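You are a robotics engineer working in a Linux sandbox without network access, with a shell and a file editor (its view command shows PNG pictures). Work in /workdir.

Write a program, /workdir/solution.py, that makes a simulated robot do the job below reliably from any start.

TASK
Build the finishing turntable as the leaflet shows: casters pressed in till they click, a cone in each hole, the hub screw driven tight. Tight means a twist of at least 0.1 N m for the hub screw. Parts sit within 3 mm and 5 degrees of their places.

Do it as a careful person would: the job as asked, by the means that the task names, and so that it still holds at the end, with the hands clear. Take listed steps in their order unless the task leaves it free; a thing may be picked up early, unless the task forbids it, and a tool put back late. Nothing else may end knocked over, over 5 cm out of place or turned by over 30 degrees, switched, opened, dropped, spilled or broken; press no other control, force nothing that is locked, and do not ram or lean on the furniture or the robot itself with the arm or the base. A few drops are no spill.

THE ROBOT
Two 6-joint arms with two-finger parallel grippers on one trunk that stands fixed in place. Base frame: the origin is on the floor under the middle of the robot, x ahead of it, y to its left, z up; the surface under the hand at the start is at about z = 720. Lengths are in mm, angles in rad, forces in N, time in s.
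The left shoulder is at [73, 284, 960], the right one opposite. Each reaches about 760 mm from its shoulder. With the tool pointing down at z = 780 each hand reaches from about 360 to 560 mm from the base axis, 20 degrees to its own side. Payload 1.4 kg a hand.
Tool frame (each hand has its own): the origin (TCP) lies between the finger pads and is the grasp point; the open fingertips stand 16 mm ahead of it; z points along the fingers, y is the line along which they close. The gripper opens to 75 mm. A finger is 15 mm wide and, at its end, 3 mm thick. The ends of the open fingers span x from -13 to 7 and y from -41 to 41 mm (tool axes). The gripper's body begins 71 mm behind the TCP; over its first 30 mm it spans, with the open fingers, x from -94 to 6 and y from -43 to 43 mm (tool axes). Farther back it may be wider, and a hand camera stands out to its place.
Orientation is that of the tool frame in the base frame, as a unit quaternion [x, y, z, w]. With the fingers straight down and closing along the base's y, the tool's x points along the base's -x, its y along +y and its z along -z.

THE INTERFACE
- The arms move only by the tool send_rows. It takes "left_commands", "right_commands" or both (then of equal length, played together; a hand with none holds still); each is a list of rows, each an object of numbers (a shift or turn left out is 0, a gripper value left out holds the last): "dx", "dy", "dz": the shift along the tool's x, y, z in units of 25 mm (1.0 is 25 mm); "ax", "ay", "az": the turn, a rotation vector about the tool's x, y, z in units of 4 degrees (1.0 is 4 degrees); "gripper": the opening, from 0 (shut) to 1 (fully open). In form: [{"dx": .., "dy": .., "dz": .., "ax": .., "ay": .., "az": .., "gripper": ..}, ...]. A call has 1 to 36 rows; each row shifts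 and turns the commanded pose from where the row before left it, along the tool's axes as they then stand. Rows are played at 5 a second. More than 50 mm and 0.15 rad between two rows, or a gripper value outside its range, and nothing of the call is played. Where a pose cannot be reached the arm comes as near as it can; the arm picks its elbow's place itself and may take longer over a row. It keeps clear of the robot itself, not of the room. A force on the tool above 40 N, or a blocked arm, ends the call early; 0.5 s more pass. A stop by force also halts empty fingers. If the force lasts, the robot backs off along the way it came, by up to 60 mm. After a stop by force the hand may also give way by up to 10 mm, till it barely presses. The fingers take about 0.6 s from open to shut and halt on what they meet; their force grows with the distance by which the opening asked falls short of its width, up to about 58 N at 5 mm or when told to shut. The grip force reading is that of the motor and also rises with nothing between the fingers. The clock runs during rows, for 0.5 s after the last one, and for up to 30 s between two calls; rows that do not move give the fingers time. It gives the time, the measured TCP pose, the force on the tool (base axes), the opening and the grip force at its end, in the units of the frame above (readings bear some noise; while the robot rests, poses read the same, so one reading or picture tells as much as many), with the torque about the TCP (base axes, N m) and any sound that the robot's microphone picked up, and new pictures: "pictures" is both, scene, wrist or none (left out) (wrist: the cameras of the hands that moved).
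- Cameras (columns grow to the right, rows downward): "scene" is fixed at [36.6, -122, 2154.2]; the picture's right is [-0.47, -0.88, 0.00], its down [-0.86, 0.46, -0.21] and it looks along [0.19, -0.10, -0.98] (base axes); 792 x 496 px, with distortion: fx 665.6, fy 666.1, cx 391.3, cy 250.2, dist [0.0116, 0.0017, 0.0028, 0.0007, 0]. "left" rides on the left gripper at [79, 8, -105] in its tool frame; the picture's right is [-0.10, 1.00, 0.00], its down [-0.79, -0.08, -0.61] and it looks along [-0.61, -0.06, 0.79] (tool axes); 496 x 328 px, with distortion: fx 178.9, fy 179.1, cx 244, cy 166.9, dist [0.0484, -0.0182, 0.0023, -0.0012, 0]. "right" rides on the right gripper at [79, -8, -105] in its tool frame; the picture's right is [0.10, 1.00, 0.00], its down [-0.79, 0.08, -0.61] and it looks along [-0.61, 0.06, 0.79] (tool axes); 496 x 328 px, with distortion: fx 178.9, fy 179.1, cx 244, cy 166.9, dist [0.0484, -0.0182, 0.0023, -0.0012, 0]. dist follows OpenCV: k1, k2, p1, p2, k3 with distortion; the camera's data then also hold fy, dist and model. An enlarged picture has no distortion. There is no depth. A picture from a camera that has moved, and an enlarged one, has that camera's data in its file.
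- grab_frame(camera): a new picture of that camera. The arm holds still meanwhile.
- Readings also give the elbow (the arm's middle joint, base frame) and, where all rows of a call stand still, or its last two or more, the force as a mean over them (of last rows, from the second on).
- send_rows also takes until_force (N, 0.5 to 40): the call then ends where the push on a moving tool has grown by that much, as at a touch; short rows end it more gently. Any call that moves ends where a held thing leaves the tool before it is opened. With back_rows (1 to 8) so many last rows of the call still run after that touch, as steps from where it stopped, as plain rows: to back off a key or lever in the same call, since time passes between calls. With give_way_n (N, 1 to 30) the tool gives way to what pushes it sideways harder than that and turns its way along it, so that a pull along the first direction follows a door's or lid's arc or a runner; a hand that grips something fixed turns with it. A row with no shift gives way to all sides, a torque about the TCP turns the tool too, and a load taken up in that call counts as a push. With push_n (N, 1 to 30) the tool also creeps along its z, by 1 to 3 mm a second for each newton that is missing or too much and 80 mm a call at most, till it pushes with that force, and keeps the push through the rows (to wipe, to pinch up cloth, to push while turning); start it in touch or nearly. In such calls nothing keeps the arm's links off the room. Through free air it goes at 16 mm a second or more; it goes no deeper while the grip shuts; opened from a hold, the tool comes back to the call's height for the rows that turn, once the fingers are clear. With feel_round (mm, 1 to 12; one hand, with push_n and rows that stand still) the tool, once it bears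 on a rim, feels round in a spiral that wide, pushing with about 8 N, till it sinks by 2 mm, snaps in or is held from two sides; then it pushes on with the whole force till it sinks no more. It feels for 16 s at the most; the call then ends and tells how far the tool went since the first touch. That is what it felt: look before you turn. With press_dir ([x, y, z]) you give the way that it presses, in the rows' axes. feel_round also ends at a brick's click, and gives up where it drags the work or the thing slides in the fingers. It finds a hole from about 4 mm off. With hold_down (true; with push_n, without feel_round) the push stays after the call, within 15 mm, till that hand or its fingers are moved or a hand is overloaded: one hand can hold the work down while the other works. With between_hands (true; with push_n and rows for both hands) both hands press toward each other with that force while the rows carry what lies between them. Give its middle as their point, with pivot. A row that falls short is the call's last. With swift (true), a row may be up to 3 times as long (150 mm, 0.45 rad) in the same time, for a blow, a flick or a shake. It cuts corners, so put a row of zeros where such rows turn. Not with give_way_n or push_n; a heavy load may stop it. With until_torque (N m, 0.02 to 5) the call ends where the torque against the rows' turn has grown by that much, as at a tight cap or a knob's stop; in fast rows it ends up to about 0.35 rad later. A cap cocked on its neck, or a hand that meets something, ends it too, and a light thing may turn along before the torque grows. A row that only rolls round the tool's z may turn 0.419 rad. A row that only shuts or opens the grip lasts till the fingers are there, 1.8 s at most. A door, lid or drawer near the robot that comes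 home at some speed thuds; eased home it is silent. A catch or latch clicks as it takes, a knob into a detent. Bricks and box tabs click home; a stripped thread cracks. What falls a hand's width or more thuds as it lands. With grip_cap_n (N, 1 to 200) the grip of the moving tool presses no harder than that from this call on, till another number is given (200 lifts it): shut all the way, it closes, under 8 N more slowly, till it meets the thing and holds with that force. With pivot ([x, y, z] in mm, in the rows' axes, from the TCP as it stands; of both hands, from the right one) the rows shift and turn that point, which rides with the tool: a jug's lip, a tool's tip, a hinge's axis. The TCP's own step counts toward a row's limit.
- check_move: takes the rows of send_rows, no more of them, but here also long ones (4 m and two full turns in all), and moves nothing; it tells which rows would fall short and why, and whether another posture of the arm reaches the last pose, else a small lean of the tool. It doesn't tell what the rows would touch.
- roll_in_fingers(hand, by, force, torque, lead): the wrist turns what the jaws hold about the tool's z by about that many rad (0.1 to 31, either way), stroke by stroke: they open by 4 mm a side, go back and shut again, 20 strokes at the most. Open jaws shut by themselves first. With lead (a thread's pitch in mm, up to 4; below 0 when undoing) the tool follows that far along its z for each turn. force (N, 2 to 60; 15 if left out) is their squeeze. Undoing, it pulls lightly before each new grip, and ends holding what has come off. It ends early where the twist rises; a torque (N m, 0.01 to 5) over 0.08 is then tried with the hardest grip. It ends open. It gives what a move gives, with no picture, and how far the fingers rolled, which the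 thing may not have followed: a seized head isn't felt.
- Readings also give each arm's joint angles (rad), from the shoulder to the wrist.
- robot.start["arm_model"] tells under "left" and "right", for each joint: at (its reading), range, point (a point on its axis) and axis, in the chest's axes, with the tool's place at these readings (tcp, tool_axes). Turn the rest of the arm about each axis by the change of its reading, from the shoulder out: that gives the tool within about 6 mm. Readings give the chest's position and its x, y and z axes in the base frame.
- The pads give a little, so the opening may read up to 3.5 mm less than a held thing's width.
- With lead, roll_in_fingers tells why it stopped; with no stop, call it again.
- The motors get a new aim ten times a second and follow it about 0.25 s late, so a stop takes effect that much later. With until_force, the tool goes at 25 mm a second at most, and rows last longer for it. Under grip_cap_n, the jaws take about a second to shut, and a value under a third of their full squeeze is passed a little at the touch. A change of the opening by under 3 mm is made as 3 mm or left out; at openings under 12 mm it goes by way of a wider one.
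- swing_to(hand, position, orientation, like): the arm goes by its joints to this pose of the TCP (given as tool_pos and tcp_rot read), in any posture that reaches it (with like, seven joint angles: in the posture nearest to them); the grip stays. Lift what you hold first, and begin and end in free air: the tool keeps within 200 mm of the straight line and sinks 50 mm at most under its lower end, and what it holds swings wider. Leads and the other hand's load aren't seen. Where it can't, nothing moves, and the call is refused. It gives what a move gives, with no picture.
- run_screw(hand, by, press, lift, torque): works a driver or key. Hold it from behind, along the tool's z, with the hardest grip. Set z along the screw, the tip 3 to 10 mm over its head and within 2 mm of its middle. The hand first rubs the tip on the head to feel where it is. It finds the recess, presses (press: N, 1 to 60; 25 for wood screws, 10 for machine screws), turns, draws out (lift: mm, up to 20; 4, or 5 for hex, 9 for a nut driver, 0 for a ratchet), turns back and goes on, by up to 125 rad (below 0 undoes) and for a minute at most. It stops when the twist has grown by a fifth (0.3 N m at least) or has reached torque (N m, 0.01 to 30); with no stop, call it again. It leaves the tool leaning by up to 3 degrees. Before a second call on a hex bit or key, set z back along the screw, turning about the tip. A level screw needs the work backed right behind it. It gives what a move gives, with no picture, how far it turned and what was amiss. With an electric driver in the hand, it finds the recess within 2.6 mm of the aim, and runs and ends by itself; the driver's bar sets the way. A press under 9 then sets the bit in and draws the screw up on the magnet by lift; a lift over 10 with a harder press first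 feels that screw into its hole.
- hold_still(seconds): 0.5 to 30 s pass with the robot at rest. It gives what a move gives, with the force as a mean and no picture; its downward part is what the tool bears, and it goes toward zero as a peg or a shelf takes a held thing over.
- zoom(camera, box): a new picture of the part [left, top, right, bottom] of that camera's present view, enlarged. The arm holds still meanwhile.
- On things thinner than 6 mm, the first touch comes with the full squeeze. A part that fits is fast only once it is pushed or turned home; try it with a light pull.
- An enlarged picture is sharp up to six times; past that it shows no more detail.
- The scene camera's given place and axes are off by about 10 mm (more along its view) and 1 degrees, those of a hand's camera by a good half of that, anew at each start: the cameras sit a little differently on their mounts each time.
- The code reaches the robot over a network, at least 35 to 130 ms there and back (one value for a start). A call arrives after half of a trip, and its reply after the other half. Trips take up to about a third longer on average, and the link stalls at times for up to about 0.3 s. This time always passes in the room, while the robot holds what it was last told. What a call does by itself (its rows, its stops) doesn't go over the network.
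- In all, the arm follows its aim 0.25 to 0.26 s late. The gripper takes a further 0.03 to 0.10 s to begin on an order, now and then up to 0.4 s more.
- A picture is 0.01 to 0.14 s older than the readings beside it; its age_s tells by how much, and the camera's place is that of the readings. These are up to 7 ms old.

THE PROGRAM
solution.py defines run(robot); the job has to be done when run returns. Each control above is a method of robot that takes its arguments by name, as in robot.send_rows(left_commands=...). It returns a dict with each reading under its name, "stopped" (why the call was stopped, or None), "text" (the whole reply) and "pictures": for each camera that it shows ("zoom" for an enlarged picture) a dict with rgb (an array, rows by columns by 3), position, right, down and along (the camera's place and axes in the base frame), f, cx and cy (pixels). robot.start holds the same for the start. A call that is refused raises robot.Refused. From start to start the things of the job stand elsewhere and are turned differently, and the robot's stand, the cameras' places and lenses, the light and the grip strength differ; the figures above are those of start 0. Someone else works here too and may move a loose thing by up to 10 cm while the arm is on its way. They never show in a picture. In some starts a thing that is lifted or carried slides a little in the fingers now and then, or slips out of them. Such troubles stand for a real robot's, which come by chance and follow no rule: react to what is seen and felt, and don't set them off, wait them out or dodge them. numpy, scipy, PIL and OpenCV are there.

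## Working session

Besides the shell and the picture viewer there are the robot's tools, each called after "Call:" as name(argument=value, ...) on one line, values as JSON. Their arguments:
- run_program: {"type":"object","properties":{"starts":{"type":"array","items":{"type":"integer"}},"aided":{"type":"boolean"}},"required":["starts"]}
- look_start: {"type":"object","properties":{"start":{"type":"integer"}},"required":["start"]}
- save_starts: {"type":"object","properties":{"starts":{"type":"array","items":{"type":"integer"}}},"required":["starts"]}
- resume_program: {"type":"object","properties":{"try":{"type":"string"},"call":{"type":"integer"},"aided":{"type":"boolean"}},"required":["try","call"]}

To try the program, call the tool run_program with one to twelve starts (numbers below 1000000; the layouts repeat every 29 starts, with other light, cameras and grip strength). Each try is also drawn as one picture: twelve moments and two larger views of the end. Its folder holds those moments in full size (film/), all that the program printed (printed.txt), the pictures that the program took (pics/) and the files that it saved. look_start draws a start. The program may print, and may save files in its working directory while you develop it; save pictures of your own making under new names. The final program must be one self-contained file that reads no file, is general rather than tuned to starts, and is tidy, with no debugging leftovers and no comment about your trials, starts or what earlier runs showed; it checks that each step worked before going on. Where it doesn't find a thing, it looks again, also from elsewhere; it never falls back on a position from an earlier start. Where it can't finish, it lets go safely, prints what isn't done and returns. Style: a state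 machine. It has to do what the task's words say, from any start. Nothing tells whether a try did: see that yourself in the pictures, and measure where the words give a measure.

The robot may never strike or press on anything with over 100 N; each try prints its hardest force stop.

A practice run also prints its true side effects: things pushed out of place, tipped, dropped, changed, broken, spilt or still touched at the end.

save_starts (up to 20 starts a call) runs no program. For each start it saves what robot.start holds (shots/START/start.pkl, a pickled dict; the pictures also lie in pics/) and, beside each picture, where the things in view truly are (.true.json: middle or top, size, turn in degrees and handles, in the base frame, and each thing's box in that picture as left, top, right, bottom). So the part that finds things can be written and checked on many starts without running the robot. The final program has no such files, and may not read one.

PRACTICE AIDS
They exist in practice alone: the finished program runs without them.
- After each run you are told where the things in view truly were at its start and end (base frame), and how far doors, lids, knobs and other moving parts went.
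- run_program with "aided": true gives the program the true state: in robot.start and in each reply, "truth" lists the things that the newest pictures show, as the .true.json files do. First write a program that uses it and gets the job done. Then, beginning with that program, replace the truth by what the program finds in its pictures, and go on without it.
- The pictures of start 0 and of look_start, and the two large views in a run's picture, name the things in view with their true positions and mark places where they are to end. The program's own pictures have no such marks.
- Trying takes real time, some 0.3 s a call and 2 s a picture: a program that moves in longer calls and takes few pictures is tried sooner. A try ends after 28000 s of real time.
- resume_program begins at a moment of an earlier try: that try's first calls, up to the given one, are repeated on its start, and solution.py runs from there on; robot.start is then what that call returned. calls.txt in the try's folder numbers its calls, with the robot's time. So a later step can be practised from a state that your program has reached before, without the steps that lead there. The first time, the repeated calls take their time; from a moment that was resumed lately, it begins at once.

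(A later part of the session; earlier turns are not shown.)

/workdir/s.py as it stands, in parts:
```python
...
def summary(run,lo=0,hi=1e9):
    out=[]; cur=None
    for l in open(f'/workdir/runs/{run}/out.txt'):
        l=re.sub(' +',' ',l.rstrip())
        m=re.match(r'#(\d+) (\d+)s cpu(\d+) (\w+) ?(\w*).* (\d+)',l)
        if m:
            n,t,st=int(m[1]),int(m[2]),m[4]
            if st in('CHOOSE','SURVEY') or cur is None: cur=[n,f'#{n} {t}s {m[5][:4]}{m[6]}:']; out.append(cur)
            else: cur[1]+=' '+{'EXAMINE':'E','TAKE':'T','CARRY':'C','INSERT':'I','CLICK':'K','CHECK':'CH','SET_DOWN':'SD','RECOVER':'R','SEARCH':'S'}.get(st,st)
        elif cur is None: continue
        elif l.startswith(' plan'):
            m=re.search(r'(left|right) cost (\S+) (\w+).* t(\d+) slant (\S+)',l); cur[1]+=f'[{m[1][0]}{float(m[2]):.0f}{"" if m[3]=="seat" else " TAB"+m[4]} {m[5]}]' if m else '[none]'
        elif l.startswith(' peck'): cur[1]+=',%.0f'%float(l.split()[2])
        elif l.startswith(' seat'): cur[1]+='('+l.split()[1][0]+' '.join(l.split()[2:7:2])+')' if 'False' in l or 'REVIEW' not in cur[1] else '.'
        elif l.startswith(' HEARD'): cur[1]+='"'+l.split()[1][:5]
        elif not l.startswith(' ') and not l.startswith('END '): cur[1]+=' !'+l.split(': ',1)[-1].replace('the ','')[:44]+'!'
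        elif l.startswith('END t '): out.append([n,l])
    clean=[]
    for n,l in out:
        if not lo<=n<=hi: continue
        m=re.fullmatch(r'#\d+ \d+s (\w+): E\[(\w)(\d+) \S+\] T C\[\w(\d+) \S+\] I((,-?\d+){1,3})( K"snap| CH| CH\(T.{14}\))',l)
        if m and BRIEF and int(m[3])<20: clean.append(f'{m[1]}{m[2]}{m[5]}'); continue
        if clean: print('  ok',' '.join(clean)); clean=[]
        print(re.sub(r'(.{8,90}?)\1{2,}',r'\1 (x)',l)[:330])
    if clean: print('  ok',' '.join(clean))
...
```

```bash
cd /workdir; python s.py '030*'; grep -h "wall\|STOPPED" runs/030*/out.txt | tr '\n' ';'
```

```text
== 030_start0
#0 0s cast16:
#62 101s cast16: E[r4 30/30] T C[r3 30/32] I,2,-0,-0,1,-2,-1,1 !caster didn't go into its seat! R C[r7 32/32] I,2,5,-2,0,2,-0,1 !caster didn't go into its seat! R C[r2 32/31] I,1,6 K"snap
  ok cast15r,8 cast14r,2,6
#325 467s cast13: E[r0 0/0] T C[r0 0/1] I,2,-2,1,0,7 K"snap
  ok cast12r,6
#440 620s cast11: E[r1 10/10] T C[r0 10/9] I,1,-2,1,6 K"snap
#503 706s slee10: E[r0 0/0] T C[r0 1/1] I,6 CH(T1.1 0.3 0.72)
  ok plat9r,6 cone8r,7 cone7r,8
#634 928s cone6: E[r0 0/0] T C[r0 0/1] I,6 CH REVIEW(F2.1 5.1 0.16).(F0.6 1.1 0.69).(F2.5 0.4 0.17)(F1.4 0.3 0.07) !cone doesn't sit in its place!
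#668 984s cone6: E
#672 992s cone5: E[r0 0/0] T C[r1 0/2] I,2,-1,4 CH REVIEW(F0.2 1.0 0.70).(F0.4 1.3 0.67).(F2.2 0.8 0.17)(F0.9 1.1 0.07) !cone doesn't sit in its place! !cone doesn't sit in its place!
#724 1065s cone6: E
#728 1075s cone4: E[r13 TAB40 30/10] T C[r15 TAB40 30/10] SD
#753 1128s cone4: E[r1 15/15] T C[r1 15/15] I,-1,-1,1,-1,1,-0,-0 !cone didn't go into its seat! R C[r4 31/32] I,-0,0,-1,1,-0,-0,0 !cone didn't go into its seat! R C[r2 32/33] I,-0,-0,1,-0,1,-1,0 !cone didn't go into its seat! R C SD
#977 1386s cone4: E S
#987 1398s cone4: E[r7 23/15] T C[r2 24/16] I,-16,-2,-0,-0,0,-0,-0 !cone didn't go into its seat! R C[r2 37/33] I,2,-0,-0,0,-1,0,-0 !cone didn't go into its seat! R C[r4 35/34] C[r5 19/40] I,-16,-1,0,-0,0,1,0 !cone didn't go into its seat! R !STOPPED age 50!
END t 1714 calls 1241 cpu 150 mem 280
== 030_start2
#0 0s cast16:
  ok cast16r,1,6
#114 222s cast15: E[r4 30/30] T C[r2 29/29] I,1,-3,1,2,0,8 K"snap
#202 352s cast14: E[l1 15/15] T !fingers don't get round caster! R
#220 391s cast14: E[l7 30/30] T C[l6 30/30] I,2,-1,0,-1,-0,1,0 !caster didn't go into its seat! R C[l8 30/30] I,2,-1,1,-1,1,-1,1 !caster didn't go into its seat! R C[l10 32/30] I,1,0,-1,-0,1,0,0 !caster didn't go into its seat! R C SD
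  ok cast14l,8
#515 795s cast13: E[r31 50/50] T C[r6 50/53] I,1,7 K"snap
  ok cast12l,7 cast11r,5
#652 1015s slee10: E[l9 30/60] T C[l6 31/55] I,7 C[l6 51/54] C[l6 17/54] I,8 C[l6 50/54] C[l6 17/54] I,-3,-1,-0 C SD
#765 1206s slee10: E[l0 5/5] T C[l0 5/5] I,6 CH(F3.4 3.7 0.34) !sleeve doesn't sit in its place! E S !no camera gets a sight of [410. 91. 720.]! R
#809 1276s slee10: S !no camera gets a sight of [ 280. -470. 720.]! R
#811 1278s slee10: S
#817 1281s slee10: S
#823 1286s slee10: S
#830 1297s slee10: S
#836 1303s slee10: S
#842 1310s slee10: S
#848 1316s slee10: S
#855 1324s slee10: S
#862 1334s slee10: S
#869 1352s slee10: S
#875 1356s slee10: S !no camera gets a sight of [ 450. -470. 720.]! R
#878 1366s slee10: S !no camera gets a sight of [ 620. -470. 720.]! R
#880 1368s slee10: S
#886 1372s slee10: S !no camera gets a sight of [ 620. -130. 720.]! R
#889 1380s slee10: S
#896 1386s slee10: S
#903 1394s slee10: S
#909 1400s slee10: S
#916 1417s slee10: S
#922 1422s slee10: S
#928 1426s slee10: S
#935 1438s slee10: S
#941 1444s slee10: S
#947 1450s slee10: S
#953 1455s slee10: S
#959 1463s slee10: S
#965 1467s slee10: S
#972 1481s slee10: S
#978 1488s slee10: S
#985 1493s slee10: S
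#992 1500s slee10: S
#998 1504s slee10: S
#1006 1516s slee10: S
#1013 1524s slee10: S
#1020 1534s slee10: S
#1027 1542s slee10: S GIVE_UP FINISH !1 sleeve(s) not fitted; 1 platter(s) not fit!
END t 1557 calls 1028 cpu 207 mem 280
== 030_start6
#0 0s cast16:
#62 102s cast16: E[r8 30/30] T C[r3 30/32] I,2,0,-0,-0,-2,7 K"snap
  ok cast15r,8 cast14r,8 cast13r,2,7 cast12r,8 cast11r,6
#344 563s slee10: E[r4 30/30] T C[r2 30/31] I,9 CH(T0.8 0.3 0.75)
  ok plat9r,6 cone8r,-0,5
#457 762s cone7: E[r0 5/5] T C[r0 6/6] I,8 CH REVIEW(F3.1 1.5 0.02)(F2.5 9.0 0.15).(F0.4 1.3 0.67)(F2.9 0.6 0.05)(F0.8 9.1 0.13) !cone doesn't sit in its place!
#493 821s cone7: E
#497 829s cone6: E[r0 0/0] T !right arm was stopped: stopped in row 8 (rig! R
#507 850s cone6: E !right arm was stopped: stopped in row 6 (rig! R
#511 855s cone6: E[r1 0/0] T C[r0 0/1] I,7 CH REVIEW(F2.9 3.2 0.06)..(F0.6 1.3 0.68)(F2.8 0.3 0.05)(F1.1 9.8 0.12) !cone doesn't sit in its place!
#547 916s cone6: E
#551 924s cone5: E[r22 TAB115 0/0] T C[r26 TAB115 1/0] SD
#576 980s cone5: E[r20 TAB46 30/39] T C[r22 TAB46 30/39] SD
#601 1029s cone5: E[l3 3/35] T C[l10 3/34] I,5,6 CH REVIEW(F2.5 9.2 0.12).(F0.8 2.0 0.70)(F0.7 2.5 0.61)(F2.8 9.8 0.13)(F0.1 0.7 0.73) !cone doesn't sit in its place! (x)
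#648 1120s cone7: E
#655 1135s cone4: E[r0 0/0] T !right arm was stopped: stopped in row 8 (rig! R !right arm was stopped: stopped in row 5 (rig! R
#669 1160s cone4: E !right arm was stopped: stopped in row 6 (rig! R
#673 1165s cone4: E[r1 0/0] T C[r0 0/0] I,7 CH REVIEW(F3.2 2.6 0.04)..(F0.3 1.1 0.67).(F0.6 2.9 0.65) !cone doesn't sit in its place! !cone doesn't sit in its place!
#707 1223s cone5: E
  ok cone3r,6
#740 1274s wash2: REVIEW(F0.6 0.4 0.73)..(F0.4 1.0 0.62)(F1.7 1.8 0.65)(F0.8 1.6 0.65) !cone doesn't sit in its place! (x)
#744 1285s cone6: E
#748 1294s wash2: E[r3 15/15] T C[r0 15/16] I,1,1,-1,3 CH(T0.8 0.2 0.78)
#807 1387s scre1: E[l33 TAB81 29/29] T C[l30 TAB81 29/29] SD
#831 1441s scre1: E[l10 26/55] T C[l6 25/55] I,6 CH(T2.5 0.9 0.38)
#872 1521s 0: FETCH_DRIVER SEAT_BIT !screw's head isn't to be seen!  (x)R SEAT_BIT GIVE_UP RETURN_DRIVER GIVE_UP FINISH !hub screw isn't tight!
END t 1850 calls 1031 cpu 157 mem 280
== 030_start7
#0 0s cast16:
  ok cast16r,8 cast15r,9
#170 294s cast14: E[r0 0/0] T C[r0 0/0] I,2,-1,1,-2,1,2,-0 !caster didn't go into its seat! R C[r1 1/0] I,8 K"snap
  ok cast13r,3,5 cast12r,6
#376 580s cast11: E[r3 25/25] T C[r15 TAB0 25/25] SD
  ok cast11r,9
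#435 666s slee10: E[l4 30/30] T C[l2 29/29] I,16 CH(T0.9 0.2 0.72)
#473 738s plat9: E[l4 30/30] T C[l3 29/30] I,-0 !left arm was stopped: stopped in row 3 (left! R C[l19 TAB0 29/30] SD
  ok plat9l,-0,18
#568 890s cone8: E[r1 10/10] T !fingers don't get round cone! R
#584 915s cone8: E[r1 0/0] T C[r1 1/0] I,9 CH REVIEW(F1.7 0.8 0.04)(F1.6 10.7 0.12)(F2.0 1.3 0.05)(F1.9 0.9 0.08)(F0.4 0.7 0.71)(F0.9 7.3 0.14) !cone doesn't sit in its place!
#621 971s cone8: E
#627 983s cone7: E[r1 10/10] T C[r0 10/10] I,2,-1,9 CH REVIEW(F1.9 0.8 0.04)(F1.5 10.3 0.12)(F1.4 1.7 0.04)(F1.9 0.5 0.08)(F0.4 1.1 0.62)(F0.6 1.5 0.63) !cone doesn't sit in its place! !cone doesn't sit in its place!
#684 1064s cone8: E
#690 1073s cone6: E[r7 40/40] T C[r13 TAB40 40/2] SD
#714 1118s cone6: E[r2 23/15] T C[r0 23/13] I,8 CH REVIEW(F4.2 1.3 0.16)(F2.2 2.7 0.06)(F1.7 0.8 0.04)(F0.3 0.9 0.70)(F1.0 2.0 0.61)(F1.1 1.6 0.59) !cone doesn't sit in its place! (x)
#744 1166s cone8: E
#749 1175s cone5: E[r0 0/0] T C[r0 0/1] I,8 CH REVIEW(F3.2 2.8 0.57)(F1.6 6.5 0.08)(F1.8 1.1 0.04)(F0.3 1.8 0.69)(F0.7 1.6 0.63)(F0.7 1.4 0.62) !cone doesn't sit in its place! (x)
#782 1228s cone8: E
#787 1238s cone4: E[r10 45/45] T C[r17 TAB46 45/1] SD
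#812 1287s cone4: E[r3 18/20] T C[r1 19/17] I,6 CH REVIEW(F3.7 2.6 0.59)(F1.8 10.1 0.12)(F1.7 2.8 0.62)(F0.1 0.7 0.72)(F0.5 0.9 0.64)(F2.0 2.0 0.61) !cone doesn't sit in its place! (x)
#855 1374s cone8: E
#860 1383s cone3: E[r0 0/0] T C[r0 0/1] I,7 CH REVIEW(F0.3 0.3 0.60)(F0.3 0.5 0.70).(F0.6 0.3 0.70).(F0.5 0.5 0.63) !cone doesn't sit in its place! (x)
#890 1434s cone6: E
#894 1441s wash2: E[r1 0/0] T C[r0 1/1] !platter isn't to be seen near its last place! R C[r0 16/0 (x)] !platter isn't to be seen near its last place! R C[r0 17/0] !platter isn't to be seen near its last place! R C[r0 16/0] !platter isn't to be seen near its last place! R C[r0 16/0] !platter isn't to be seen near its last place!
END t 1708 calls 1013 cpu 158 mem 280
== 030_start9
#0 0s cast16:
  ok cast16r,9 cast15r,6 cast14r,9
#186 315s cast13: E[r1 10/10] T C[r1 10/10] I,1,-1,-1,1,1,1,2 !caster didn't go into its seat! R C[r1 11/9] I,1,8 K"snap
  ok cast12r,8
#346 536s cast11: E[r7 32/40] T !right arm was stopped: stopped in row 6 (rig! R"thud, !caster has slipped out of right hand!
#365 571s cast11: S
#371 576s cast11: S !no camera gets a sight of [ 280. -640. 720.]! R
#374 590s cast11: S
#380 594s cast11: S
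#386 602s cast11: S
#392 611s cast11: S
#399 625s cast11: S
#406 638s cast11: S !no camera gets a sight of [280. 380. 720.]! R
#409 650s cast11: S
#415 653s cast11: E S
#426 677s cast11: S
#432 682s cast11: S
#438 686s cast11: E S
#448 705s cast11: S
#455 718s cast11: S
#461 724s cast11: S
#467 730s cast11: S !no camera gets a sight of [ 450. -640. 720.]! R
#470 740s cast11: S !no camera gets a sight of [ 620. -640. 720.]! R
#472 742s cast11: S
#478 746s cast11: S
#484 751s cast11: S !no camera gets a sight of [ 620. -130. 720.]! R
#487 761s cast11: S
#493 766s cast11: S
#500 771s cast11: S
#507 776s cast11: S
#515 787s cast11: S
#521 791s cast11: S
#527 802s cast11: S
#533 815s cast11: S
#540 830s cast11: S
#548 849s cast11: S !no camera gets a sight of [280. 440. 720.]! R
#552 862s cast11: S
#558 865s cast11: S
#564 873s cast11: S
#570 879s cast11: S
#577 891s cast11: S
#583 897s cast11: S
#589 905s cast11: S
#596 911s cast11: S
#603 917s cast11: S
#609 922s cast11: S
#616 929s cast11: S !no camera gets a sight of [620. -70. 720.]! R
#620 940s cast11: S
#626 945s cast11: E S
#639 961s cast11: E !no camera gets a sight of [893. 83. 731.]! R
#643 972s cast11: E !no camera gets a sight of [893. 83. 731.]! R !STOPPED age 26!
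END t 972 calls 643 cpu 196 mem 281
== 030_start10
#0 0s cast16:
  ok cast16r,8 cast15r,8 cast14l,9
#199 353s cast13: E S
  ok cast13r,7 cast12r,8 cast11r,7
#341 564s slee10: S
#348 570s slee10: S
#354 574s slee10: E S
#364 588s slee10: S
#370 594s slee10: S
#377 604s slee10: S
#383 610s slee10: E S
#393 625s slee10: E[l8 36/50] T C[l6 36/53] I,9 C[l6 48/52] C[l6 18/53] I,11 CH(T0.9 0.3 0.59)
  ok plat9l,9
#499 823s cone8: E[r2 20/20] T C[r4 20/19] I,6 CH REVIEW(F0.4 0.9 0.09)(F2.2 1.8 0.06)(F1.8 1.7 0.03)(F1.2 0.3 0.05)(F0.9 1.5 0.61)(F3.3 1.7 0.15) !cone doesn't sit in its place!
#533 878s cone8: E
#539 888s cone7: E[r8 40/40] T C[r3 39/39] I,7 CH REVIEW(F1.9 1.9 0.10)(F3.1 3.2 0.07)(F2.5 1.2 0.04).(F0.2 0.9 0.60)(F3.5 8.0 0.15) !cone doesn't sit in its place!
#577 942s cone7: E
#583 952s cone6: E[r3 27/25] T C[r2 27/26] I,5 CH REVIEW(F1.9 1.7 0.11)(F2.4 3.3 0.05)(F2.8 1.9 0.04)(F0.7 3.7 0.58)(F0.1 0.9 0.58)(F0.6 2.0 0.58) !cone doesn't sit in its place! (x)
#614 999s cone8: E
#620 1007s cone5: E[l4 30/30] T C[l2 30/31] I,6 CH REVIEW(F2.7 1.5 0.03)(F1.7 0.4 0.05)(F0.7 1.8 0.63)(F0.7 3.1 0.61)(F0.6 1.7 0.60)(F0.8 4.7 0.58) !cone doesn't sit in its place! (x)
#663 1080s cone8: E
#669 1094s cone4: E[r0 0/0] T C[r0 0/1] I,-2,6 CH REVIEW(F1.6 3.1 0.62)(F2.4 0.5 0.07)..(F1.1 2.0 0.56)(F3.3 2.5 0.53) !cone doesn't sit in its place! (x)
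#717 1164s cone6: E
#723 1174s cone3: E[r0 0/0] T C[r0 0/1] !right arm was stopped: stopped in row 7 (rig! R !cone has slipped out of right hand!
#743 1208s cone3: S
#749 1211s cone3: E[r0 0/0] T C[r0 0/1] I,6 CH REVIEW !platter isn't to be seen near its last place! R
#785 1264s wash2: REVIEW !platter isn't to be seen near its last place! R
#796 1278s wash2: REVIEW !platter isn't to be seen near its last place! R
#805 1290s wash2: E[r2 10/10] T C[r0 10/9] I,-0,4 CH(T0.9 2.7 0.51)
#856 1370s scre1: E[l30 TAB81 29/29] T C[l29 TAB81 28/26] SD
#880 1425s scre1: E[r11 41/40] T C[r4 42/39] !platter isn't to be seen near its last place! R C[r5 19/39] !platter isn't to be seen near its last place! R C[r8 19/38] !platter isn't to be seen near its last place! R C[r10 19/38] !platter isn't to be seen near its last place! R C[r11 19/38] !platter isn't to be seen near its last
END t 1681 calls 974 cpu 164 mem 280
== 030_start11
#0 0s cast16:
  ok cast16r,2,-1,7 cast15r,8 cast14l,9 cast13l,9 cast12l,7 cast11r,8
#342 607s slee10: E[l2 15/15] T C[l1 15/15] I,6 CH(T1.1 0.4 0.72)
  ok plat9l,12
#413 720s cone8: E[r5 25/25] T C[r4 24/25] I,0,7 CH REVIEW(F2.2 2.2 0.13)(F1.4 2.5 0.09)(F1.0 0.8 0.03)(F0.4 0.8 0.69)(F1.1 0.8 0.04)(F2.2 8.3 0.13) !cone doesn't sit in its place!
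#459 796s cone8: E
#463 805s cone7: E[r5 25/25] T C[r3 25/25] I,7 CH REVIEW(F1.9 1.7 0.13)(F2.6 1.6 0.10)(F0.7 0.6 0.03)(F0.2 0.4 0.68)(F1.4 0.9 0.06)(F0.9 0.4 0.73) !cone doesn't sit in its place! !cone doesn't sit in its place!
#500 878s cone8: E
#504 887s cone7: E[l2 20/20] T C[l2 20/19] I,7 CH REVIEW(F0.9 2.8 0.11)(F0.4 0.7 0.70)(F0.4 0.7 0.03)(F0.3 0.5 0.70)(F1.4 1.2 0.06)(F0.3 1.0 0.75) !cone doesn't sit in its place! !cone doesn't sit in its place!
#536 950s cone8: E
#541 962s cone6: E[l3 25/25] T C[l2 25/26] I,6 CH REVIEW(F0.2 0.3 0.73)(F0.2 0.7 0.67)(F1.4 1.0 0.03)(F0.3 0.6 0.69)(F1.9 0.4 0.05)(F0.5 1.1 0.74) !cone doesn't sit in its place! (x)
#573 1024s cone8: E
#579 1035s cone5: E[l0 5/5] T C[l0 5/5] I,8 CH REVIEW(F0.2 0.8 0.69)(F1.8 1.2 0.63)(F1.1 0.5 0.04)(F0.6 0.8 0.64).. !cone doesn't sit in its place! !cone doesn't sit in its place!
#613 1084s cone6: E
#619 1095s cone4: E[l0 0/0] T C[l0 1/0] I C[l0 0/1] I,2,1,-1,0,8 CH REVIEW(F0.1 0.5 0.72)(F0.5 1.8 0.60)(F2.2 1.7 0.54)(F2.1 2.3 0.58).. !cone doesn't sit in its place! (x)
#697 1198s cone6: E
#703 1209s cone3: S !no camera gets a sight of [ 280. -470. 720.]! R
#706 1216s cone3: S
#712 1219s cone3: S
#718 1223s cone3: S
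#725 1233s cone3: S
#731 1238s cone3: S
#737 1242s cone3: S
#743 1250s cone3: S
#749 1255s cone3: S
#756 1265s wash2: E[l23 TAB90 27/20] T C[l26 TAB90 27/17] SD
#778 1325s wash2: E[l9 40/50] T C[l5 40/50] !platter isn't to be seen near its last place! R C[l5 19/49] !platter isn't to be seen near its last place! R C[l5 19/49] I,-0,2,1,2,2,-1,0,0 !washer didn't go into its seat! R C[l6 49/50] I,0,2 CH(T1.3 0.6 0.69)
#927 1558s scre1: E S
#938 1574s scre1: E[r25 TAB81 1/1] T C[r27 TAB81 1/1] SD
#962 1629s scre1: E[l12 21/60] T C[l8 21/60] I,7 CH(T0.5 1.0 0.69)
#1006 1705s 0: FETCH_DRIVER SEAT_BIT DRIVE !STOPPED age 54!
END t 2047 calls 1161 cpu 208 mem 280
== 030_start13
#0 0s cast16:
  ok cast16l,1,0,7 cast15r,-0,8 cast14r,1,-1,9 cast13l,9 cast12l,2,6 cast11l,8
#372 628s slee10: E[l0 5/5] T C[l0 4/4] I,9 CH(T1.2 0.1 0.63)
  ok plat9l,1,1,6
#454 752s cone8: E[r7 40/40] T C[r8 40/40] I,1,-1,5 CH REVIEW(F3.3 1.8 0.23)(F0.4 0.0 0.08)(F0.2 0.6 0.71)(F1.5 1.0 0.05)(F1.0 1.8 0.09)(F5.6 1.8 0.16) !cone doesn't sit in its place!
#511 841s cone8: E
#516 850s cone7: E[r6 20/20] T C[r4 19/21] I,6 CH REVIEW(F0.4 0.4 0.69)(F0.8 1.2 0.09)(F0.2 0.6 0.72)(F1.4 1.1 0.05)(F1.2 3.6 0.10)(F4.7 1.3 0.18) !cone doesn't sit in its place! !cone doesn't sit in its place!
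#559 932s cone8: E
#565 943s cone6: E[r6 35/35] T C[r6 34/33] I,-0,-0,-0,1,1,-0,0 !cone didn't go into its seat! R C[r9 34/32] I,0,-0,-1,1,-0,-0,0 !cone didn't go into its seat! R C[r3 33/32] I,-0,1,0,1,-1,1,-0 !cone didn't go into its seat! R C SD
#803 1237s cone6: E S
#816 1260s cone6: E[l2 20/20] T C[l1 20/20] I,6 CH REVIEW(F0.1 0.1 0.73)(F0.2 0.8 0.71)(F0.2 0.8 0.67)(F1.6 1.9 0.04)(F1.0 1.8 0.10)(F1.0 1.2 0.07) !cone doesn't sit in its place! (x)
#846 1309s cone8: E
#849 1315s cone6: E[l2 20/20] T C[l1 20/20] I,6 CH REVIEW(F0.7 0.1 0.72)(F0.2 0.4 0.71)(F0.4 0.5 0.69)(F2.1 0.8 0.04)(F1.0 6.1 0.09)(F1.2 1.0 0.06) !cone doesn't sit in its place! (x)
#888 1366s cone8: E
#894 1377s cone5: E[l0 0/0] T C[l1 0/1] I,6 CH REVIEW(F0.6 0.5 0.72)(F0.2 0.4 0.67)(F0.6 0.5 0.68)(F2.5 2.4 0.03)(F2.5 4.7 0.17). !cone doesn't sit in its place! (x)
#932 1443s cone7: E
#938 1454s cone4: E[l24 TAB115 23/20] T C[l26 TAB115 24/19] SD
#969 1520s cone4: E[l20 TAB46 35/34] T C[l22 TAB46 35/33] SD
#995 1572s cone4: E S
#1005 1587s cone4: E[l25 TAB46 30/39] T !fingers don't get round cone! R
#1023 1625s cone4: E S
#1033 1642s cone4: E S
#1043 1658s cone4: E S
#1053 1672s cone4: E S
#1063 1686s cone4: E S
#1073 1701s cone4: E S
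#1083 1716s cone4: E S
#1094 1730s cone4: S !no camera gets a sight of [ 280. -470. 720.]! R
#1098 1741s cone4: S
#1104 1744s cone4: S
#1110 1748s cone4: S
#1117 1757s cone4: S
#1123 1761s cone4: E[l2 18/20] T C[l1 18/20] I,7 CH REVIEW(F0.6 0.7 0.73)(F0.1 0.5 0.69)(F0.4 0.8 0.68)(F2.9 7.1 0.13)(F0.4 0.9 0.69)(F0.1 0.3 0.72) !cone doesn't sit in its place! (x)
#1154 1820s cone8: E
#1160 1830s cone4: E
#1166 1840s cone3: S
#1173 1846s cone3: S
#1179 1850s cone3: !STOPPED age 46!
END t 1850 calls 1179 cpu 188 mem 281
== 030_start19
#0 0s cast16:
  ok cast16r,1,-0,6 cast15r,5 cast14r,1,6
#206 322s cast13: E[r1 15/15] T C[r1 14/14] I,1,-1,-1,1,0,8 K"snap
  ok cast12r,8
#333 498s cast11: E S
#346 516s cast11: E[none] !no hand can move caster at [ 711. -563. 733.! R
#351 526s cast11: E[none] !no hand can move caster at [ 711. -562. 732.! R
#355 530s cast11: E[none] !no hand can move caster at [ 712. -561. 733.! R
#359 534s cast11: E[none] !no hand can move caster at [ 712. -561. 733.! R
#363 538s cast11: E[none] !no hand can move caster at [ 710. -561. 732.! R
#368 542s cast11: E[none] !no hand can move caster at [ 712. -563. 733.! R
#372 547s cast11: S
#378 551s cast11: S
#384 556s cast11: S
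#390 561s cast11: S
#396 565s cast11: S
#403 575s cast11: S
#409 580s cast11: S
#415 584s cast11: S
#421 590s cast11: S
#427 594s cast11: S
#433 606s cast11: S
#440 622s cast11: S
#446 625s cast11: S
#452 631s cast11: S
#458 641s cast11: S
#464 645s cast11: S
#470 649s cast11: S
#476 656s cast11: E S
#489 672s cast11: S !no camera gets a sight of [ 620. -130. 720.]! R
#492 680s cast11: S
#499 686s cast11: E S
#512 702s cast11: S
#519 710s cast11: S
#526 718s cast11: S
#534 729s cast11: S
#540 734s cast11: S
#546 740s cast11: S
#552 744s cast11: S
#559 755s cast11: S
#565 760s cast11: S
#571 765s cast11: S
#577 773s cast11: S
#583 780s cast11: S
#589 786s cast11: S
#596 797s cast11: S
#602 803s cast11: S
#608 807s cast11: S
#615 813s cast11: S
#622 822s cast11: S
#629 828s cast11: S
#636 835s cast11: S
#643 841s cast11: S
#650 856s cast11: S
#656 861s cast11: S
#663 871s cast11: S GIVE_UP FINISH !1 caster(s) not fitted; 1 sleeve(s) not fitt!
END t 879 calls 665 cpu 181 mem 280
== 030_start21
#0 0s cast16:
#61 103s cast16: E[r2 20/20] T !caster isn't under hand! R
  ok cast16r,6 cast15r,9 cast14r,1,7 cast13r,1,-1,9 cast12r,2,7
#310 528s cast11: E S
  ok cast11r,7
#358 607s slee10: E S
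#369 626s slee10: E[l10 35/55] T !fingers don't get round sleeve! R
#387 665s slee10: E[l12 40/50] T !fingers don't get round sleeve! R
#406 706s slee10: E S
#416 725s slee10: E S
#426 742s slee10: E S
#436 762s slee10: S
#443 776s slee10: S
#449 781s slee10: S
#455 786s slee10: S
#462 797s slee10: S
#468 802s slee10: E S
#478 819s slee10: E S
#488 835s slee10: E S
#498 854s slee10: S
#504 859s slee10: E S
#514 874s slee10: S
#520 882s slee10: S
#527 887s slee10: S
#534 900s slee10: S
#541 915s slee10: S
#547 920s slee10: S
#553 924s slee10: S
#559 933s slee10: S
#565 940s slee10: S
#571 948s slee10: S
#579 960s slee10: S
#586 967s slee10: S
#592 972s slee10: S !no camera gets a sight of [ 280. -580. 720.]! R
#595 982s slee10: S
#601 985s slee10: S
#607 990s slee10: S
#613 995s slee10: S
#620 1006s slee10: S
#626 1011s slee10: S
#632 1016s slee10: E S
#642 1035s slee10: S
#648 1043s slee10: S
#654 1049s slee10: S
#660 1056s slee10: S
#667 1067s slee10: S
#673 1073s slee10: S
#679 1077s slee10: S !no camera gets a sight of [ 450. -580. 720.]! R
#682 1087s slee10: S !no camera gets a sight of [ 620. -580. 720.]! R
#684 1090s slee10: S
#690 1093s slee10: S
#697 1103s slee10: S
#704 1109s slee10: E S
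#717 1126s slee10: S
#726 1142s slee10: S
#733 1148s slee10: S
#739 1153s slee10: S GIVE_UP FINISH !1 sleeve(s) not fitted; 1 platter(s) not fit!
END t 1161 calls 740 cpu 238 mem 281
== 030_start25
#0 0s cast16:
  ok cast16r,2,-0,7 cast15r,8 cast14r,6 cast13r,0,7 cast12r,8 cast11r,6
#337 544s slee10: E[r0 0/0] T C[r0 1/0] I,11 CH(T0.8 0.3 0.73)
  ok plat9r,5
#399 659s cone8: E[r8 40/40] T C[r4 42/40] I,6 CH REVIEW(F0.6 0.8 0.65)(F1.1 6.7 0.13)(F3.6 2.0 0.03)(F2.0 3.1 0.08)(F1.0 1.0 0.09)(F1.6 2.4 0.12) !cone doesn't sit in its place!
#434 716s cone8: E
#439 725s cone7: E[r0 0/0] T C[r0 0/1] I,6 CH REVIEW(F0.4 1.7 0.63)(F3.9 0.1 0.17)(F2.2 1.6 0.09)(F4.1 0.9 0.16)(F4.2 0.7 0.17)(F0.2 1.6 0.67) !cone doesn't sit in its place! !cone doesn't sit in its place!
#471 779s cone8: E
#475 786s cone6: E[r0 0/0] T C[r0 1/0] I,8 CH REVIEW(F0.9 3.9 0.58)(F1.5 1.5 0.59)(F1.2 1.3 0.09)(F4.4 0.9 0.16)(F4.3 0.6 0.16)(F0.2 1.7 0.65) !cone doesn't sit in its place! (x)
#511 846s cone8: E
#515 853s cone5: E[r0 5/5] T C[r0 5/5] I,7 CH REVIEW(F0.6 4.5 0.56)(F1.2 2.6 0.60)(F2.0 1.7 0.09)(F4.1 0.7 0.17)(F0.4 0.9 0.72)(F0.5 1.5 0.65) !cone doesn't sit in its place! (x)
#547 909s cone8: E
#551 916s cone4: E[r0 5/5] T C[r0 5/5] I,6 CH REVIEW(F0.7 4.2 0.57)(F1.4 1.5 0.59)(F0.7 0.5 0.58)(F4.5 0.8 0.16)(F0.5 0.7 0.74)(F0.5 1.7 0.66) !cone doesn't sit in its place! (x)
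#578 962s cone8: E
#582 969s cone3: E[r7 25/40] T C[r4 25/40] I,1,5 CH REVIEW !platter had moved! R
#626 1045s wash2: REVIEW.(F1.1 1.4 0.61)(F0.6 2.9 0.66)(F0.2 0.5 0.71)(F1.0 0.3 0.70)(F0.4 0.3 0.64) !cone doesn't sit in its place! (x)
#630 1056s cone7: E
#635 1066s wash2: E[r47 TAB95 45/40] T C[r35 TAB95 45/40] SD
#663 1142s wash2: E S
#674 1164s wash2: E S
#684 1178s wash2: E[r11 30/60] T C[r7 29/58] I C[r11 57/57] I C[r16 58/57] I C SD
#728 1252s wash2: E[r8 0/1] T C[r0 0/2] I,1 C[r0 0/1] I,0,3 CH !platter isn't to be seen near its last place! R (x) !STOPPED age 40!
END t 1633 calls 891 cpu 172 mem 281
STOPPED age 50;END wall 50 min;STOPPED age 42;END wall 42 min;STOPPED age 54;END wall 54 min;STOPPED age 46;END wall 46 min;END wall 24 min;END wall 39 min;END wall 30 min;STOPPED age 40;END wall 40 min;END wall 46 min;STOPPED age 43;END wall 43 min;STOPPED age 26;END wall 26 min;
```

```bash
cd /workdir && cat mock.log; sed -i 's/( K"snap|/( K"snap| K|/' s.py; python s.py 'm01*,m029_start[35]' | cut -c1-200
```

```text
== m014_start2
  ok cast16r,0,13 cast15l,0,11 cast14r,12 cast13r,0,11 cast12l,10 cast11r,10
#185 401s slee10: E[l9 35/55] T C[l6 35/55] I,0,9 CH(T0.0 0.0 0.90)
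  ok plat9l,9 cone8l,0,10 cone7l,10 cone6l,0,9 cone5l,9 cone4l,0,8 cone3r,0,11
#404 835s wash2: REVIEW......
#409 856s wash2: E[l1 0/0] T C[l0 0/0] I,9 CH(T0.0 0.0 0.90)
#435 908s scre1: S !no camera gets a sight of [ 280. -470. 720.]! R
#438 917s scre1: S
#444 922s scre1: S
#450 928s scre1: S
#457 939s scre1: S
#463 944s scre1: S
#469 949s scre1: S
#475 955s scre1: S
#481 961s scre1: S !no camera gets a sight of [450. 40. 720.]! R
#484 967s scre1: S
#490 975s scre1: S
#496 981s scre1: S !no camera gets a sight of [ 450. -470. 720.]! R
#499 988s scre1: S !no camera gets a sight of [ 620. -470. 720.]! R
#501 990s scre1: S
#507 996s scre1: S !no camera gets a sight of [ 620. -130. 720.]! R
#510 1002s scre1: S
#516 1011s scre1: S
#522 1017s scre1: S
#528 1022s scre1: S
#535 1034s scre1: S
#541 1039s scre1: S
#547 1045s scre1: S
#554 1055s scre1: S
#560 1061s scre1: S
#566 1066s scre1: S
#572 1073s scre1: S
#578 1078s scre1: S !no camera gets a sight of [450. 100. 720.]! R
#581 1084s scre1: S
#587 1092s scre1: S
#593 1097s scre1: S
#599 1108s scre1: S
#605 1118s scre1: S
#611 1123s scre1: S
#618 1135s scre1: S
#624 1141s scre1: S
#630 1147s scre1: S
#636 1153s scre1: S GIVE_UP FINISH !1 screw(s) not fitted; hub screw isn't tight!
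END t 1157 calls 637 cpu 38
== m014_start4
  ok cast16r,0,12 cast15r,11 cast14r,0,11 cast13r,10 cast12r,0,10 cast11r,9
#177 353s slee10: E[r3 25/25] T C[r1 25/25] I,0,10 CH(T0.0 0.0 0.90)
  ok plat9l,0,14 cone8r,12 cone7r,0,11 cone6r,11 cone5r,0,10 cone4r,9 cone3r,0,8
#391 770s wash2: REVIEW......
#395 784s wash2: E[r2 0/0] T C[r1 0/0] I,10 CH(T0.0 0.0 0.90)
#421 838s scre1: S !no camera gets a sight of [ 280. -640. 720.]! R
#424 847s scre1: S
#430 852s scre1: S
#436 857s scre1: S
#442 863s scre1: S
#449 873s scre1: S
#455 879s scre1: S
#461 884s scre1: S
#467 890s scre1: S
#473 896s scre1: S
#479 905s scre1: S
#486 918s scre1: S
#492 924s scre1: S
#498 929s scre1: S !no camera gets a sight of [ 450. -640. 720.]! R
#501 935s scre1: S !no camera gets a sight of [ 620. -640. 720.]! R
#503 937s scre1: S
#509 944s scre1: S
#515 951s scre1: S !no camera gets a sight of [ 620. -130. 720.]! R
#518 957s scre1: S
#524 966s scre1: S
#530 973s scre1: S
#536 978s scre1: S
#543 988s scre1: S
#549 993s scre1: S
#555 999s scre1: S
#561 1004s scre1: S
#568 1015s scre1: S
#574 1020s scre1: S
#580 1026s scre1: S
#586 1032s scre1: S
#592 1037s scre1: S
#598 1042s scre1: S
#605 1053s scre1: S
#611 1059s scre1: S
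#617 1064s scre1: S
#623 1071s scre1: S
#629 1077s scre1: S
#635 1083s scre1: S
#641 1091s scre1: S !no camera gets a sight of [620. -70. 720.]! R
#644 1097s scre1: S
#650 1105s scre1: S
#656 1111s scre1: S
#662 1118s scre1: S GIVE_UP FINISH !1 screw(s) not fitted; hub screw isn't tight!
END t 1124 calls 663 cpu 37
== m014_start9
  ok cast16r,0,13 cast15r,12 cast14r,0,12 cast13r,11 cast12r,0,11 cast11r,10
#179 351s slee10: E[l6 35/35] T C[l3 35/35] I,0,13 CH(T0.0 0.0 0.90)
  ok plat9l,13 cone8r,0,13 cone7r,12 cone6r,0,12 cone5r,11
#334 652s cone4: E[r19 TAB46 32/39] T C[r17 TAB46 32/39] SD
  ok cone4r,0,10
#381 752s cone3: E[r23 TAB115 25/25] T C[r26 TAB115 25/25] SD
#399 793s cone3: E[r20 TAB46 37/34] T C[r21 TAB46 36/34] SD
  ok cone3r,10
#441 871s wash2: REVIEW......
#445 880s wash2: E[r3 20/20] T C[r1 20/20] I,0,11 CH(T0.0 0.0 0.90)
#477 930s scre1: S !no camera gets a sight of [ 280. -640. 720.]! R
#480 937s scre1: S
#486 943s scre1: S
#492 948s scre1: S
#498 953s scre1: S
#505 964s scre1: S
#512 978s scre1: S !no camera gets a sight of [280. 380. 720.]! R
#515 987s scre1: S
#521 993s scre1: S
#527 999s scre1: S
#533 1006s scre1: S
#540 1022s scre1: S
#546 1028s scre1: S
#552 1033s scre1: S !no camera gets a sight of [ 450. -640. 720.]! R
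#555 1041s scre1: S !no camera gets a sight of [ 620. -640. 720.]! R
#557 1043s scre1: S
#563 1049s scre1: S
#569 1055s scre1: S !no camera gets a sight of [ 620. -130. 720.]! R
#572 1060s scre1: S
#578 1068s scre1: S
#584 1074s scre1: S
#590 1080s scre1: S
#597 1092s scre1: S
#603 1098s scre1: S
#609 1103s scre1: S
#615 1108s scre1: S
#622 1121s scre1: S
#629 1136s scre1: S !no camera gets a sight of [280. 440. 720.]! R
#632 1146s scre1: S
#638 1152s scre1: S
#644 1157s scre1: S
#650 1163s scre1: S
#657 1175s scre1: S
#663 1182s scre1: S
#669 1187s scre1: S
#675 1192s scre1: S
#681 1198s scre1: S
#687 1204s scre1: S
#693 1209s scre1: S !no camera gets a sight of [620. -70. 720.]! R
#696 1215s scre1: S
#702 1222s scre1: S
#708 1229s scre1: S !no camera gets a sight of [620. 440. 720.]! R
#711 1236s scre1: S GIVE_UP FINISH !1 screw(s) not fitted; hub screw isn't tight!
END t 1236 calls 711 cpu 38
== m013_start11
  ok cast16l,0,10 cast15r,0,13 cast14l,11 cast13l,0,11 cast12r,11 cast11r,0,11
#189 402s slee10: E[l1 5/5] T C[l1 5/5] I,10 CH(T0.0 0.0 0.90)
  ok plat9l,0,10 cone8l,11 cone7l,0,12 cone6l,11 cone5r,13 cone4r,0,12 cone3r,11
#391 774s wash2: REVIEW......
#396 791s wash2: E[l10 12/50] T C[l7 12/50] I,0,10 CH(T0.0 0.0 0.90)
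#430 858s scre1: S !no camera gets a sight of [ 280. -470. 720.]! R
#433 867s scre1: S
#439 872s scre1: S
#445 878s scre1: S
#452 888s scre1: S
#458 893s scre1: S
#464 899s scre1: S
#470 905s scre1: S
#476 910s scre1: S
#482 918s scre1: S
#489 930s scre1: S
#495 936s scre1: S !no camera gets a sight of [ 620. -470. 720.]! R
#498 943s scre1: S
#504 950s scre1: S !no camera gets a sight of [ 620. -130. 720.]! R
#507 955s scre1: S
#513 964s scre1: S
#520 976s scre1: S
#526 981s scre1: S
#533 997s scre1: S
#539 1002s scre1: S
#545 1007s scre1: S
#552 1020s scre1: S
#558 1026s scre1: S
#564 1031s scre1: S
#570 1038s scre1: S
#576 1043s scre1: S !no camera gets a sight of [450. 100. 720.]! R
#579 1048s scre1: S
#585 1056s scre1: S
#591 1062s scre1: S
#597 1072s scre1: S
#603 1079s scre1: S
#609 1086s scre1: S !no camera gets a sight of [620. -70. 720.]! R
#612 1092s scre1: S
#618 1100s scre1: S
#624 1106s scre1: S
#630 1113s scre1: S GIVE_UP FINISH !1 screw(s) not fitted; hub screw isn't tight!
END t 1118 calls 631 cpu 36
== m014_start14
  ok cast16r,0,12 cast15r,12 cast14l,0,10 cast13r,0,10 cast12r,10 cast11r,0,9
#188 388s slee10: E[l0 0/0] T C[l0 0/0] I,9 CH(T0.0 0.0 0.90)
  ok plat9l,0,9 cone8l,10 cone7l,0,10 cone6r,12 cone5r,0,11 cone4r,9 cone3r,0,9
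#392 765s wash2: REVIEW......
#397 783s wash2: E[r4 10/10] T C[r1 10/10] I,11 CH(T0.0 0.0 0.90)
#425 857s scre1: S
#432 872s scre1: S
#438 878s scre1: S
#444 884s scre1: S
#451 896s scre1: S
#457 901s scre1: S
#463 906s scre1: S
#469 912s scre1: S
#475 918s scre1: S !no camera gets a sight of [450. 40. 720.]! R
#478 924s scre1: S
#484 932s scre1: S
#490 937s scre1: S
#496 950s scre1: S
#502 956s scre1: S
#508 962s scre1: S !no camera gets a sight of [ 620. -130. 720.]! R
#511 968s scre1: S
#517 977s scre1: S
#523 983s scre1: S
#529 989s scre1: S
#536 998s scre1: S
#542 1003s scre1: S
#548 1009s scre1: S
#555 1019s scre1: S
#561 1025s scre1: S
#567 1031s scre1: S
#573 1037s scre1: S
#579 1042s scre1: S
#585 1049s scre1: S
#592 1063s scre1: S
#598 1071s scre1: S
#604 1076s scre1: S
#610 1081s scre1: S
#616 1088s scre1: S
#622 1098s scre1: S
#629 1110s scre1: S
#635 1116s scre1: S
#641 1123s scre1: S GIVE_UP FINISH !1 screw(s) not fitted; hub screw isn't tight!
END t 1127 calls 642 cpu 35
== m014_start17
  ok cast16r,0,9 cast15r,9 cast14r,0,8 cast13r,8 cast12r,0,7 cast11r,7
#179 318s slee10: E[r3 30/30] T C[r2 30/30] I,0,8 CH(T0.0 0.0 0.90)
  ok plat9r,8
#233 426s cone8: E[none] !no hand can move cone at [ 637. -608. 743.]! R
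#237 435s cone8: E[none] !no hand can move cone at [ 612. -672. 743.]! R
  ok cone8r,0,9 cone7r,9 cone6r,0,8
#323 573s cone5: E[r24 TAB46 30/49] T C[r21 TAB46 31/49] SD
  ok cone5r,8
#365 655s cone4: E[none] !no hand can move cone at [ 637. -608. 743.]! R
#369 666s cone4: E[none] !no hand can move cone at [ 612. -672. 743.]! R
#375 677s cone4: E[none] !no hand can move cone at [ 637. -608. 743.]! R
#379 684s cone4: E[none] !no hand can move cone at [ 612. -672. 743.]! R
#385 695s cone4: E[none] !no hand can move cone at [ 637. -608. 743.]! R
#389 702s cone4: E[none] !no hand can move cone at [ 612. -672. 743.]! R
#395 713s cone4: E[none] !no hand can move cone at [ 637. -608. 743.]! R
#399 720s cone4: E[none] !no hand can move cone at [ 612. -672. 743.]! R
#405 731s cone4: E[none] !no hand can move cone at [ 637. -608. 743.]! R !STOPPED age 0!
END t 736 calls 407 cpu 29
== m014_start18
  ok cast16r,0,12 cast15r,11 cast14r,0,11 cast13r,10 cast12r,0,10 cast11r,9
#177 351s slee10: E[l9 35/55] T C[l6 35/55] I,0,12 CH(T0.0 0.0 0.90)
  ok plat9l,12 cone8r,0,11 cone7r,12 cone6r,0,12 cone5r,10 cone4r,0,9 cone3r,9
#387 747s wash2: REVIEW......
#391 759s wash2: E[r2 10/10] T C[r0 10/10] I,0,10 CH(T0.0 0.0 0.90)
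#425 828s scre1: S
#431 835s scre1: S
#437 840s scre1: S
#443 846s scre1: S
#450 857s scre1: S
#456 862s scre1: S
#462 867s scre1: S
#468 874s scre1: S
#474 879s scre1: S
#480 886s scre1: S
#487 901s scre1: S
#493 907s scre1: S
#499 912s scre1: S
#505 920s scre1: S
#511 926s scre1: S
#517 935s scre1: S
#524 948s scre1: S
#530 954s scre1: S
#536 960s scre1: S
#543 971s scre1: S
#549 977s scre1: S
#555 983s scre1: S
#561 988s scre1: S
#568 1001s scre1: S
#574 1006s scre1: S
#580 1012s scre1: S
#586 1018s scre1: S
#592 1023s scre1: S
#598 1029s scre1: S !no camera gets a sight of [450. -70. 720.]! R
#601 1035s scre1: S
#607 1042s scre1: S
#613 1047s scre1: S
#619 1056s scre1: S
#625 1061s scre1: S
#631 1067s scre1: S
#637 1075s scre1: S
#643 1082s scre1: S
#650 1095s scre1: S
#656 1100s scre1: S
#662 1105s scre1: S GIVE_UP FINISH !1 screw(s) not fitted; hub screw isn't tight!
END t 1109 calls 663 cpu 33
== m014_start22
  ok cast16l,0,11 cast15l,10 cast14r,0,12 cast13r,11 cast12l,0,10 cast11r,0,10
#190 396s slee10: E[l0 0/0] T C[l0 0/0] I,10 CH(T0.0 0.0 0.90)
  ok plat9l,0,9 cone8l,11 cone7r,12 cone6r,0,12 cone5r,11 cone4r,0,10 cone3l,0,10
#395 790s wash2: REVIEW......
#399 802s wash2: E[l1 0/0] T C[l0 0/0] I,9 CH(T0.0 0.0 0.90)
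#425 851s scre1: S !no camera gets a sight of [ 280. -470. 720.]! R
#428 861s scre1: S
#434 866s scre1: S
#440 871s scre1: S
#447 882s scre1: S
#453 887s scre1: S
#459 893s scre1: S
#465 899s scre1: S
#471 905s scre1: S !no camera gets a sight of [450. 40. 720.]! R
#474 912s scre1: S
#480 921s scre1: S
#486 926s scre1: S !no camera gets a sight of [ 450. -470. 720.]! R
#489 933s scre1: S !no camera gets a sight of [ 620. -470. 720.]! R
#491 936s scre1: S
#497 943s scre1: S !no camera gets a sight of [ 620. -130. 720.]! R
#500 951s scre1: S
#506 959s scre1: S
#512 966s scre1: S
#518 971s scre1: S
#525 982s scre1: S
#531 987s scre1: S
#537 993s scre1: S
#544 1004s scre1: S
#550 1009s scre1: S
#556 1014s scre1: S
#562 1021s scre1: S
#568 1026s scre1: S !no camera gets a sight of [450. 100. 720.]! R
#571 1032s scre1: S
#577 1039s scre1: S
#583 1045s scre1: S
#589 1051s scre1: S
#595 1059s scre1: S
#601 1065s scre1: S
#608 1077s scre1: S
#614 1083s scre1: S
#620 1088s scre1: S
#626 1094s scre1: S GIVE_UP FINISH !1 screw(s) not fitted; hub screw isn't tight!
END t 1097 calls 627 cpu 44
== m014_start25
  ok cast16r,0,9 cast15r,8 cast14r,0,8 cast13r,7 cast12r,0,6 cast11r,6
#177 342s slee10: E[r0 0/0] T C[r0 0/0] I,0,7 CH(T0.0 0.0 0.90)
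  ok plat9r,7 cone8r,0,9 cone7r,8 cone6r,0,8 cone5r,7 cone4r,0,6
#358 676s cone3: E[r44 TAB40 22/15] T C[r14 TAB40 22/15] SD
  ok cone3r,6
#400 774s wash2: REVIEW......
#404 785s wash2: E[r54 TAB95 45/40] T C[r35 TAB95 45/40] SD
#424 842s wash2: E[l20 TAB12 45/38] T C[l20 TAB12 45/38] SD
#443 893s wash2: E[r2 7/5] T C[r0 6/5] I,0,7 CH(T0.0 0.0 0.90)
#478 966s scre1: S
#484 974s scre1: S
#490 979s scre1: S
#496 985s scre1: S
#502 990s scre1: S
#509 1001s scre1: S
#515 1006s scre1: S
#521 1012s scre1: S
#527 1018s scre1: S
#533 1023s scre1: S
#539 1030s scre1: S
#546 1045s scre1: S !no camera gets a sight of [ 450. -300. 720.]! R
#549 1053s scre1: S
#555 1061s scre1: S
#561 1069s scre1: S
#567 1077s scre1: S
#573 1083s scre1: S
#579 1091s scre1: S
#585 1096s scre1: S
#592 1109s scre1: S
#598 1116s scre1: S
#604 1121s scre1: S
#611 1131s scre1: S
#617 1136s scre1: S
#623 1142s scre1: S
#629 1147s scre1: S
#636 1158s scre1: S
#642 1163s scre1: S
#648 1171s scre1: S
#654 1176s scre1: S
#660 1182s scre1: S
#666 1187s scre1: S
#673 1202s scre1: S !no camera gets a sight of [ 450. -240. 720.]! R
#676 1210s scre1: S
#682 1216s scre1: S
#688 1222s scre1: S
#694 1229s scre1: S !no camera gets a sight of [ 620. -410. 720.]! R
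#697 1237s scre1: S
#703 1243s scre1: S
#709 1248s scre1: S
#716 1261s scre1: S
#722 1266s scre1: S
#728 1271s scre1: S GIVE_UP FINISH !1 screw(s) not fitted; hub screw isn't tight!
END t 1275 calls 729 cpu 67
== m014_start26
  ok cast16r,0,13 cast15r,14 cast14l,0,12 cast13l,11 cast12l,0,10 cast11l,9
#190 409s slee10: E[l3 20/20] T C[l2 20/20] I,0,10 CH(T0.0 0.0 0.90)
  ok plat9l,11 cone8r,0,13 cone7l,0,12 cone6r,12 cone5l,11 cone4r,0,14
#378 767s cone3: E[l16 TAB46 30/39] T C[l18 TAB46 30/39] SD
  ok cone3l,0,10
#426 876s wash2: REVIEW......
#430 885s wash2: E[l2 0/0] T C[l1 0/0] I,10 CH(T0.0 0.0 0.90)
#456 940s scre1: S !no camera gets a sight of [ 280. -470. 720.]! R
#459 948s scre1: S
#465 954s scre1: S
#471 959s scre1: S
#478 969s scre1: S
#484 975s scre1: S
#490 980s scre1: S
#496 986s scre1: S
#502 991s scre1: S !no camera gets a sight of [450. 40. 720.]! R
#505 997s scre1: S
#511 1006s scre1: S
#517 1011s scre1: S !no camera gets a sight of [ 450. -470. 720.]! R
#520 1019s scre1: S !no camera gets a sight of [ 620. -470. 720.]! R
#522 1021s scre1: S
#528 1029s scre1: S !no camera gets a sight of [ 620. -130. 720.]! R
#531 1037s scre1: S
#537 1045s scre1: S
#544 1057s scre1: S
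#550 1062s scre1: S
#557 1073s scre1: S
#563 1078s scre1: S
#569 1084s scre1: S
#576 1095s scre1: S
#582 1100s scre1: S
#588 1105s scre1: S
#594 1112s scre1: S
#600 1117s scre1: S !no camera gets a sight of [450. 100. 720.]! R
#603 1123s scre1: S
#609 1131s scre1: S
#615 1136s scre1: S
#621 1146s scre1: S
#627 1152s scre1: S
#633 1158s scre1: S
#640 1170s scre1: S
#646 1175s scre1: S
#652 1180s scre1: S
#658 1186s scre1: S GIVE_UP FINISH !1 screw(s) not fitted; hub screw isn't tight!
END t 1191 calls 659 cpu 47
== m029_start3
  ok cast16l,0,12 cast15r,0,13 cast14r,13 cast13l,12 cast12r,0,12 cast11l,0,11
#189 434s slee10: E[l2 20/20] T C[l1 20/20] I,12 CH(T0.0 0.0 0.90)
  ok plat9l,0,12 cone8r,13 cone7r,0,12 cone6l,12 cone5l,0,11 cone4r,11 cone3r,0,11
#396 842s wash2: REVIEW......
#401 863s wash2: E[l5 15/15] T C[l3 15/15] I,11 CH(T0.0 0.0 0.90)
#427 919s scre1: E[l25 TAB81 4/4] T C[l27 TAB81 4/4] SD
#445 956s scre1: E[l51 23/60] T C[l8 23/60] I,0,11 CH(T0.0 0.0 0.90)
#478 1022s 0: FETCH_DRIVER SEAT_BIT DRIVE RETURN_DRIVER
#511 1129s 0: REVIEW......
#516 1145s 0: FINISH !The turntable is built.!
END t 1151 calls 517 cpu 52
== m029_start5
  ok cast16r,0,13 cast15l,0,11 cast14l,10 cast13l,0,10 cast12l,9 cast11r,11
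#188 429s slee10: E[l5 35/35] T C[l3 35/35] I,0,10 CH(T0.0 0.0 0.90)
  ok plat9l,10 cone8r,0,13 cone7r,12 cone6r,0,11 cone5l,0,11 cone4l,10 cone3l,0,10
#400 842s wash2: REVIEW......
#404 853s wash2: E[l2 5/5] T C[l0 5/5] I,10 CH(T0.0 0.0 0.90)
#430 914s scre1: E[r21 31/50] T C[r17 31/50] I,12 CH(T0.0 0.0 0.90)
#460 992s 0: FETCH_DRIVER SEAT_BIT DRIVE RETURN_DRIVER
#493 1101s 0: REVIEW......
#498 1116s 0: FINISH !The turntable is built.!
END t 1122 calls 499 cpu 45
```

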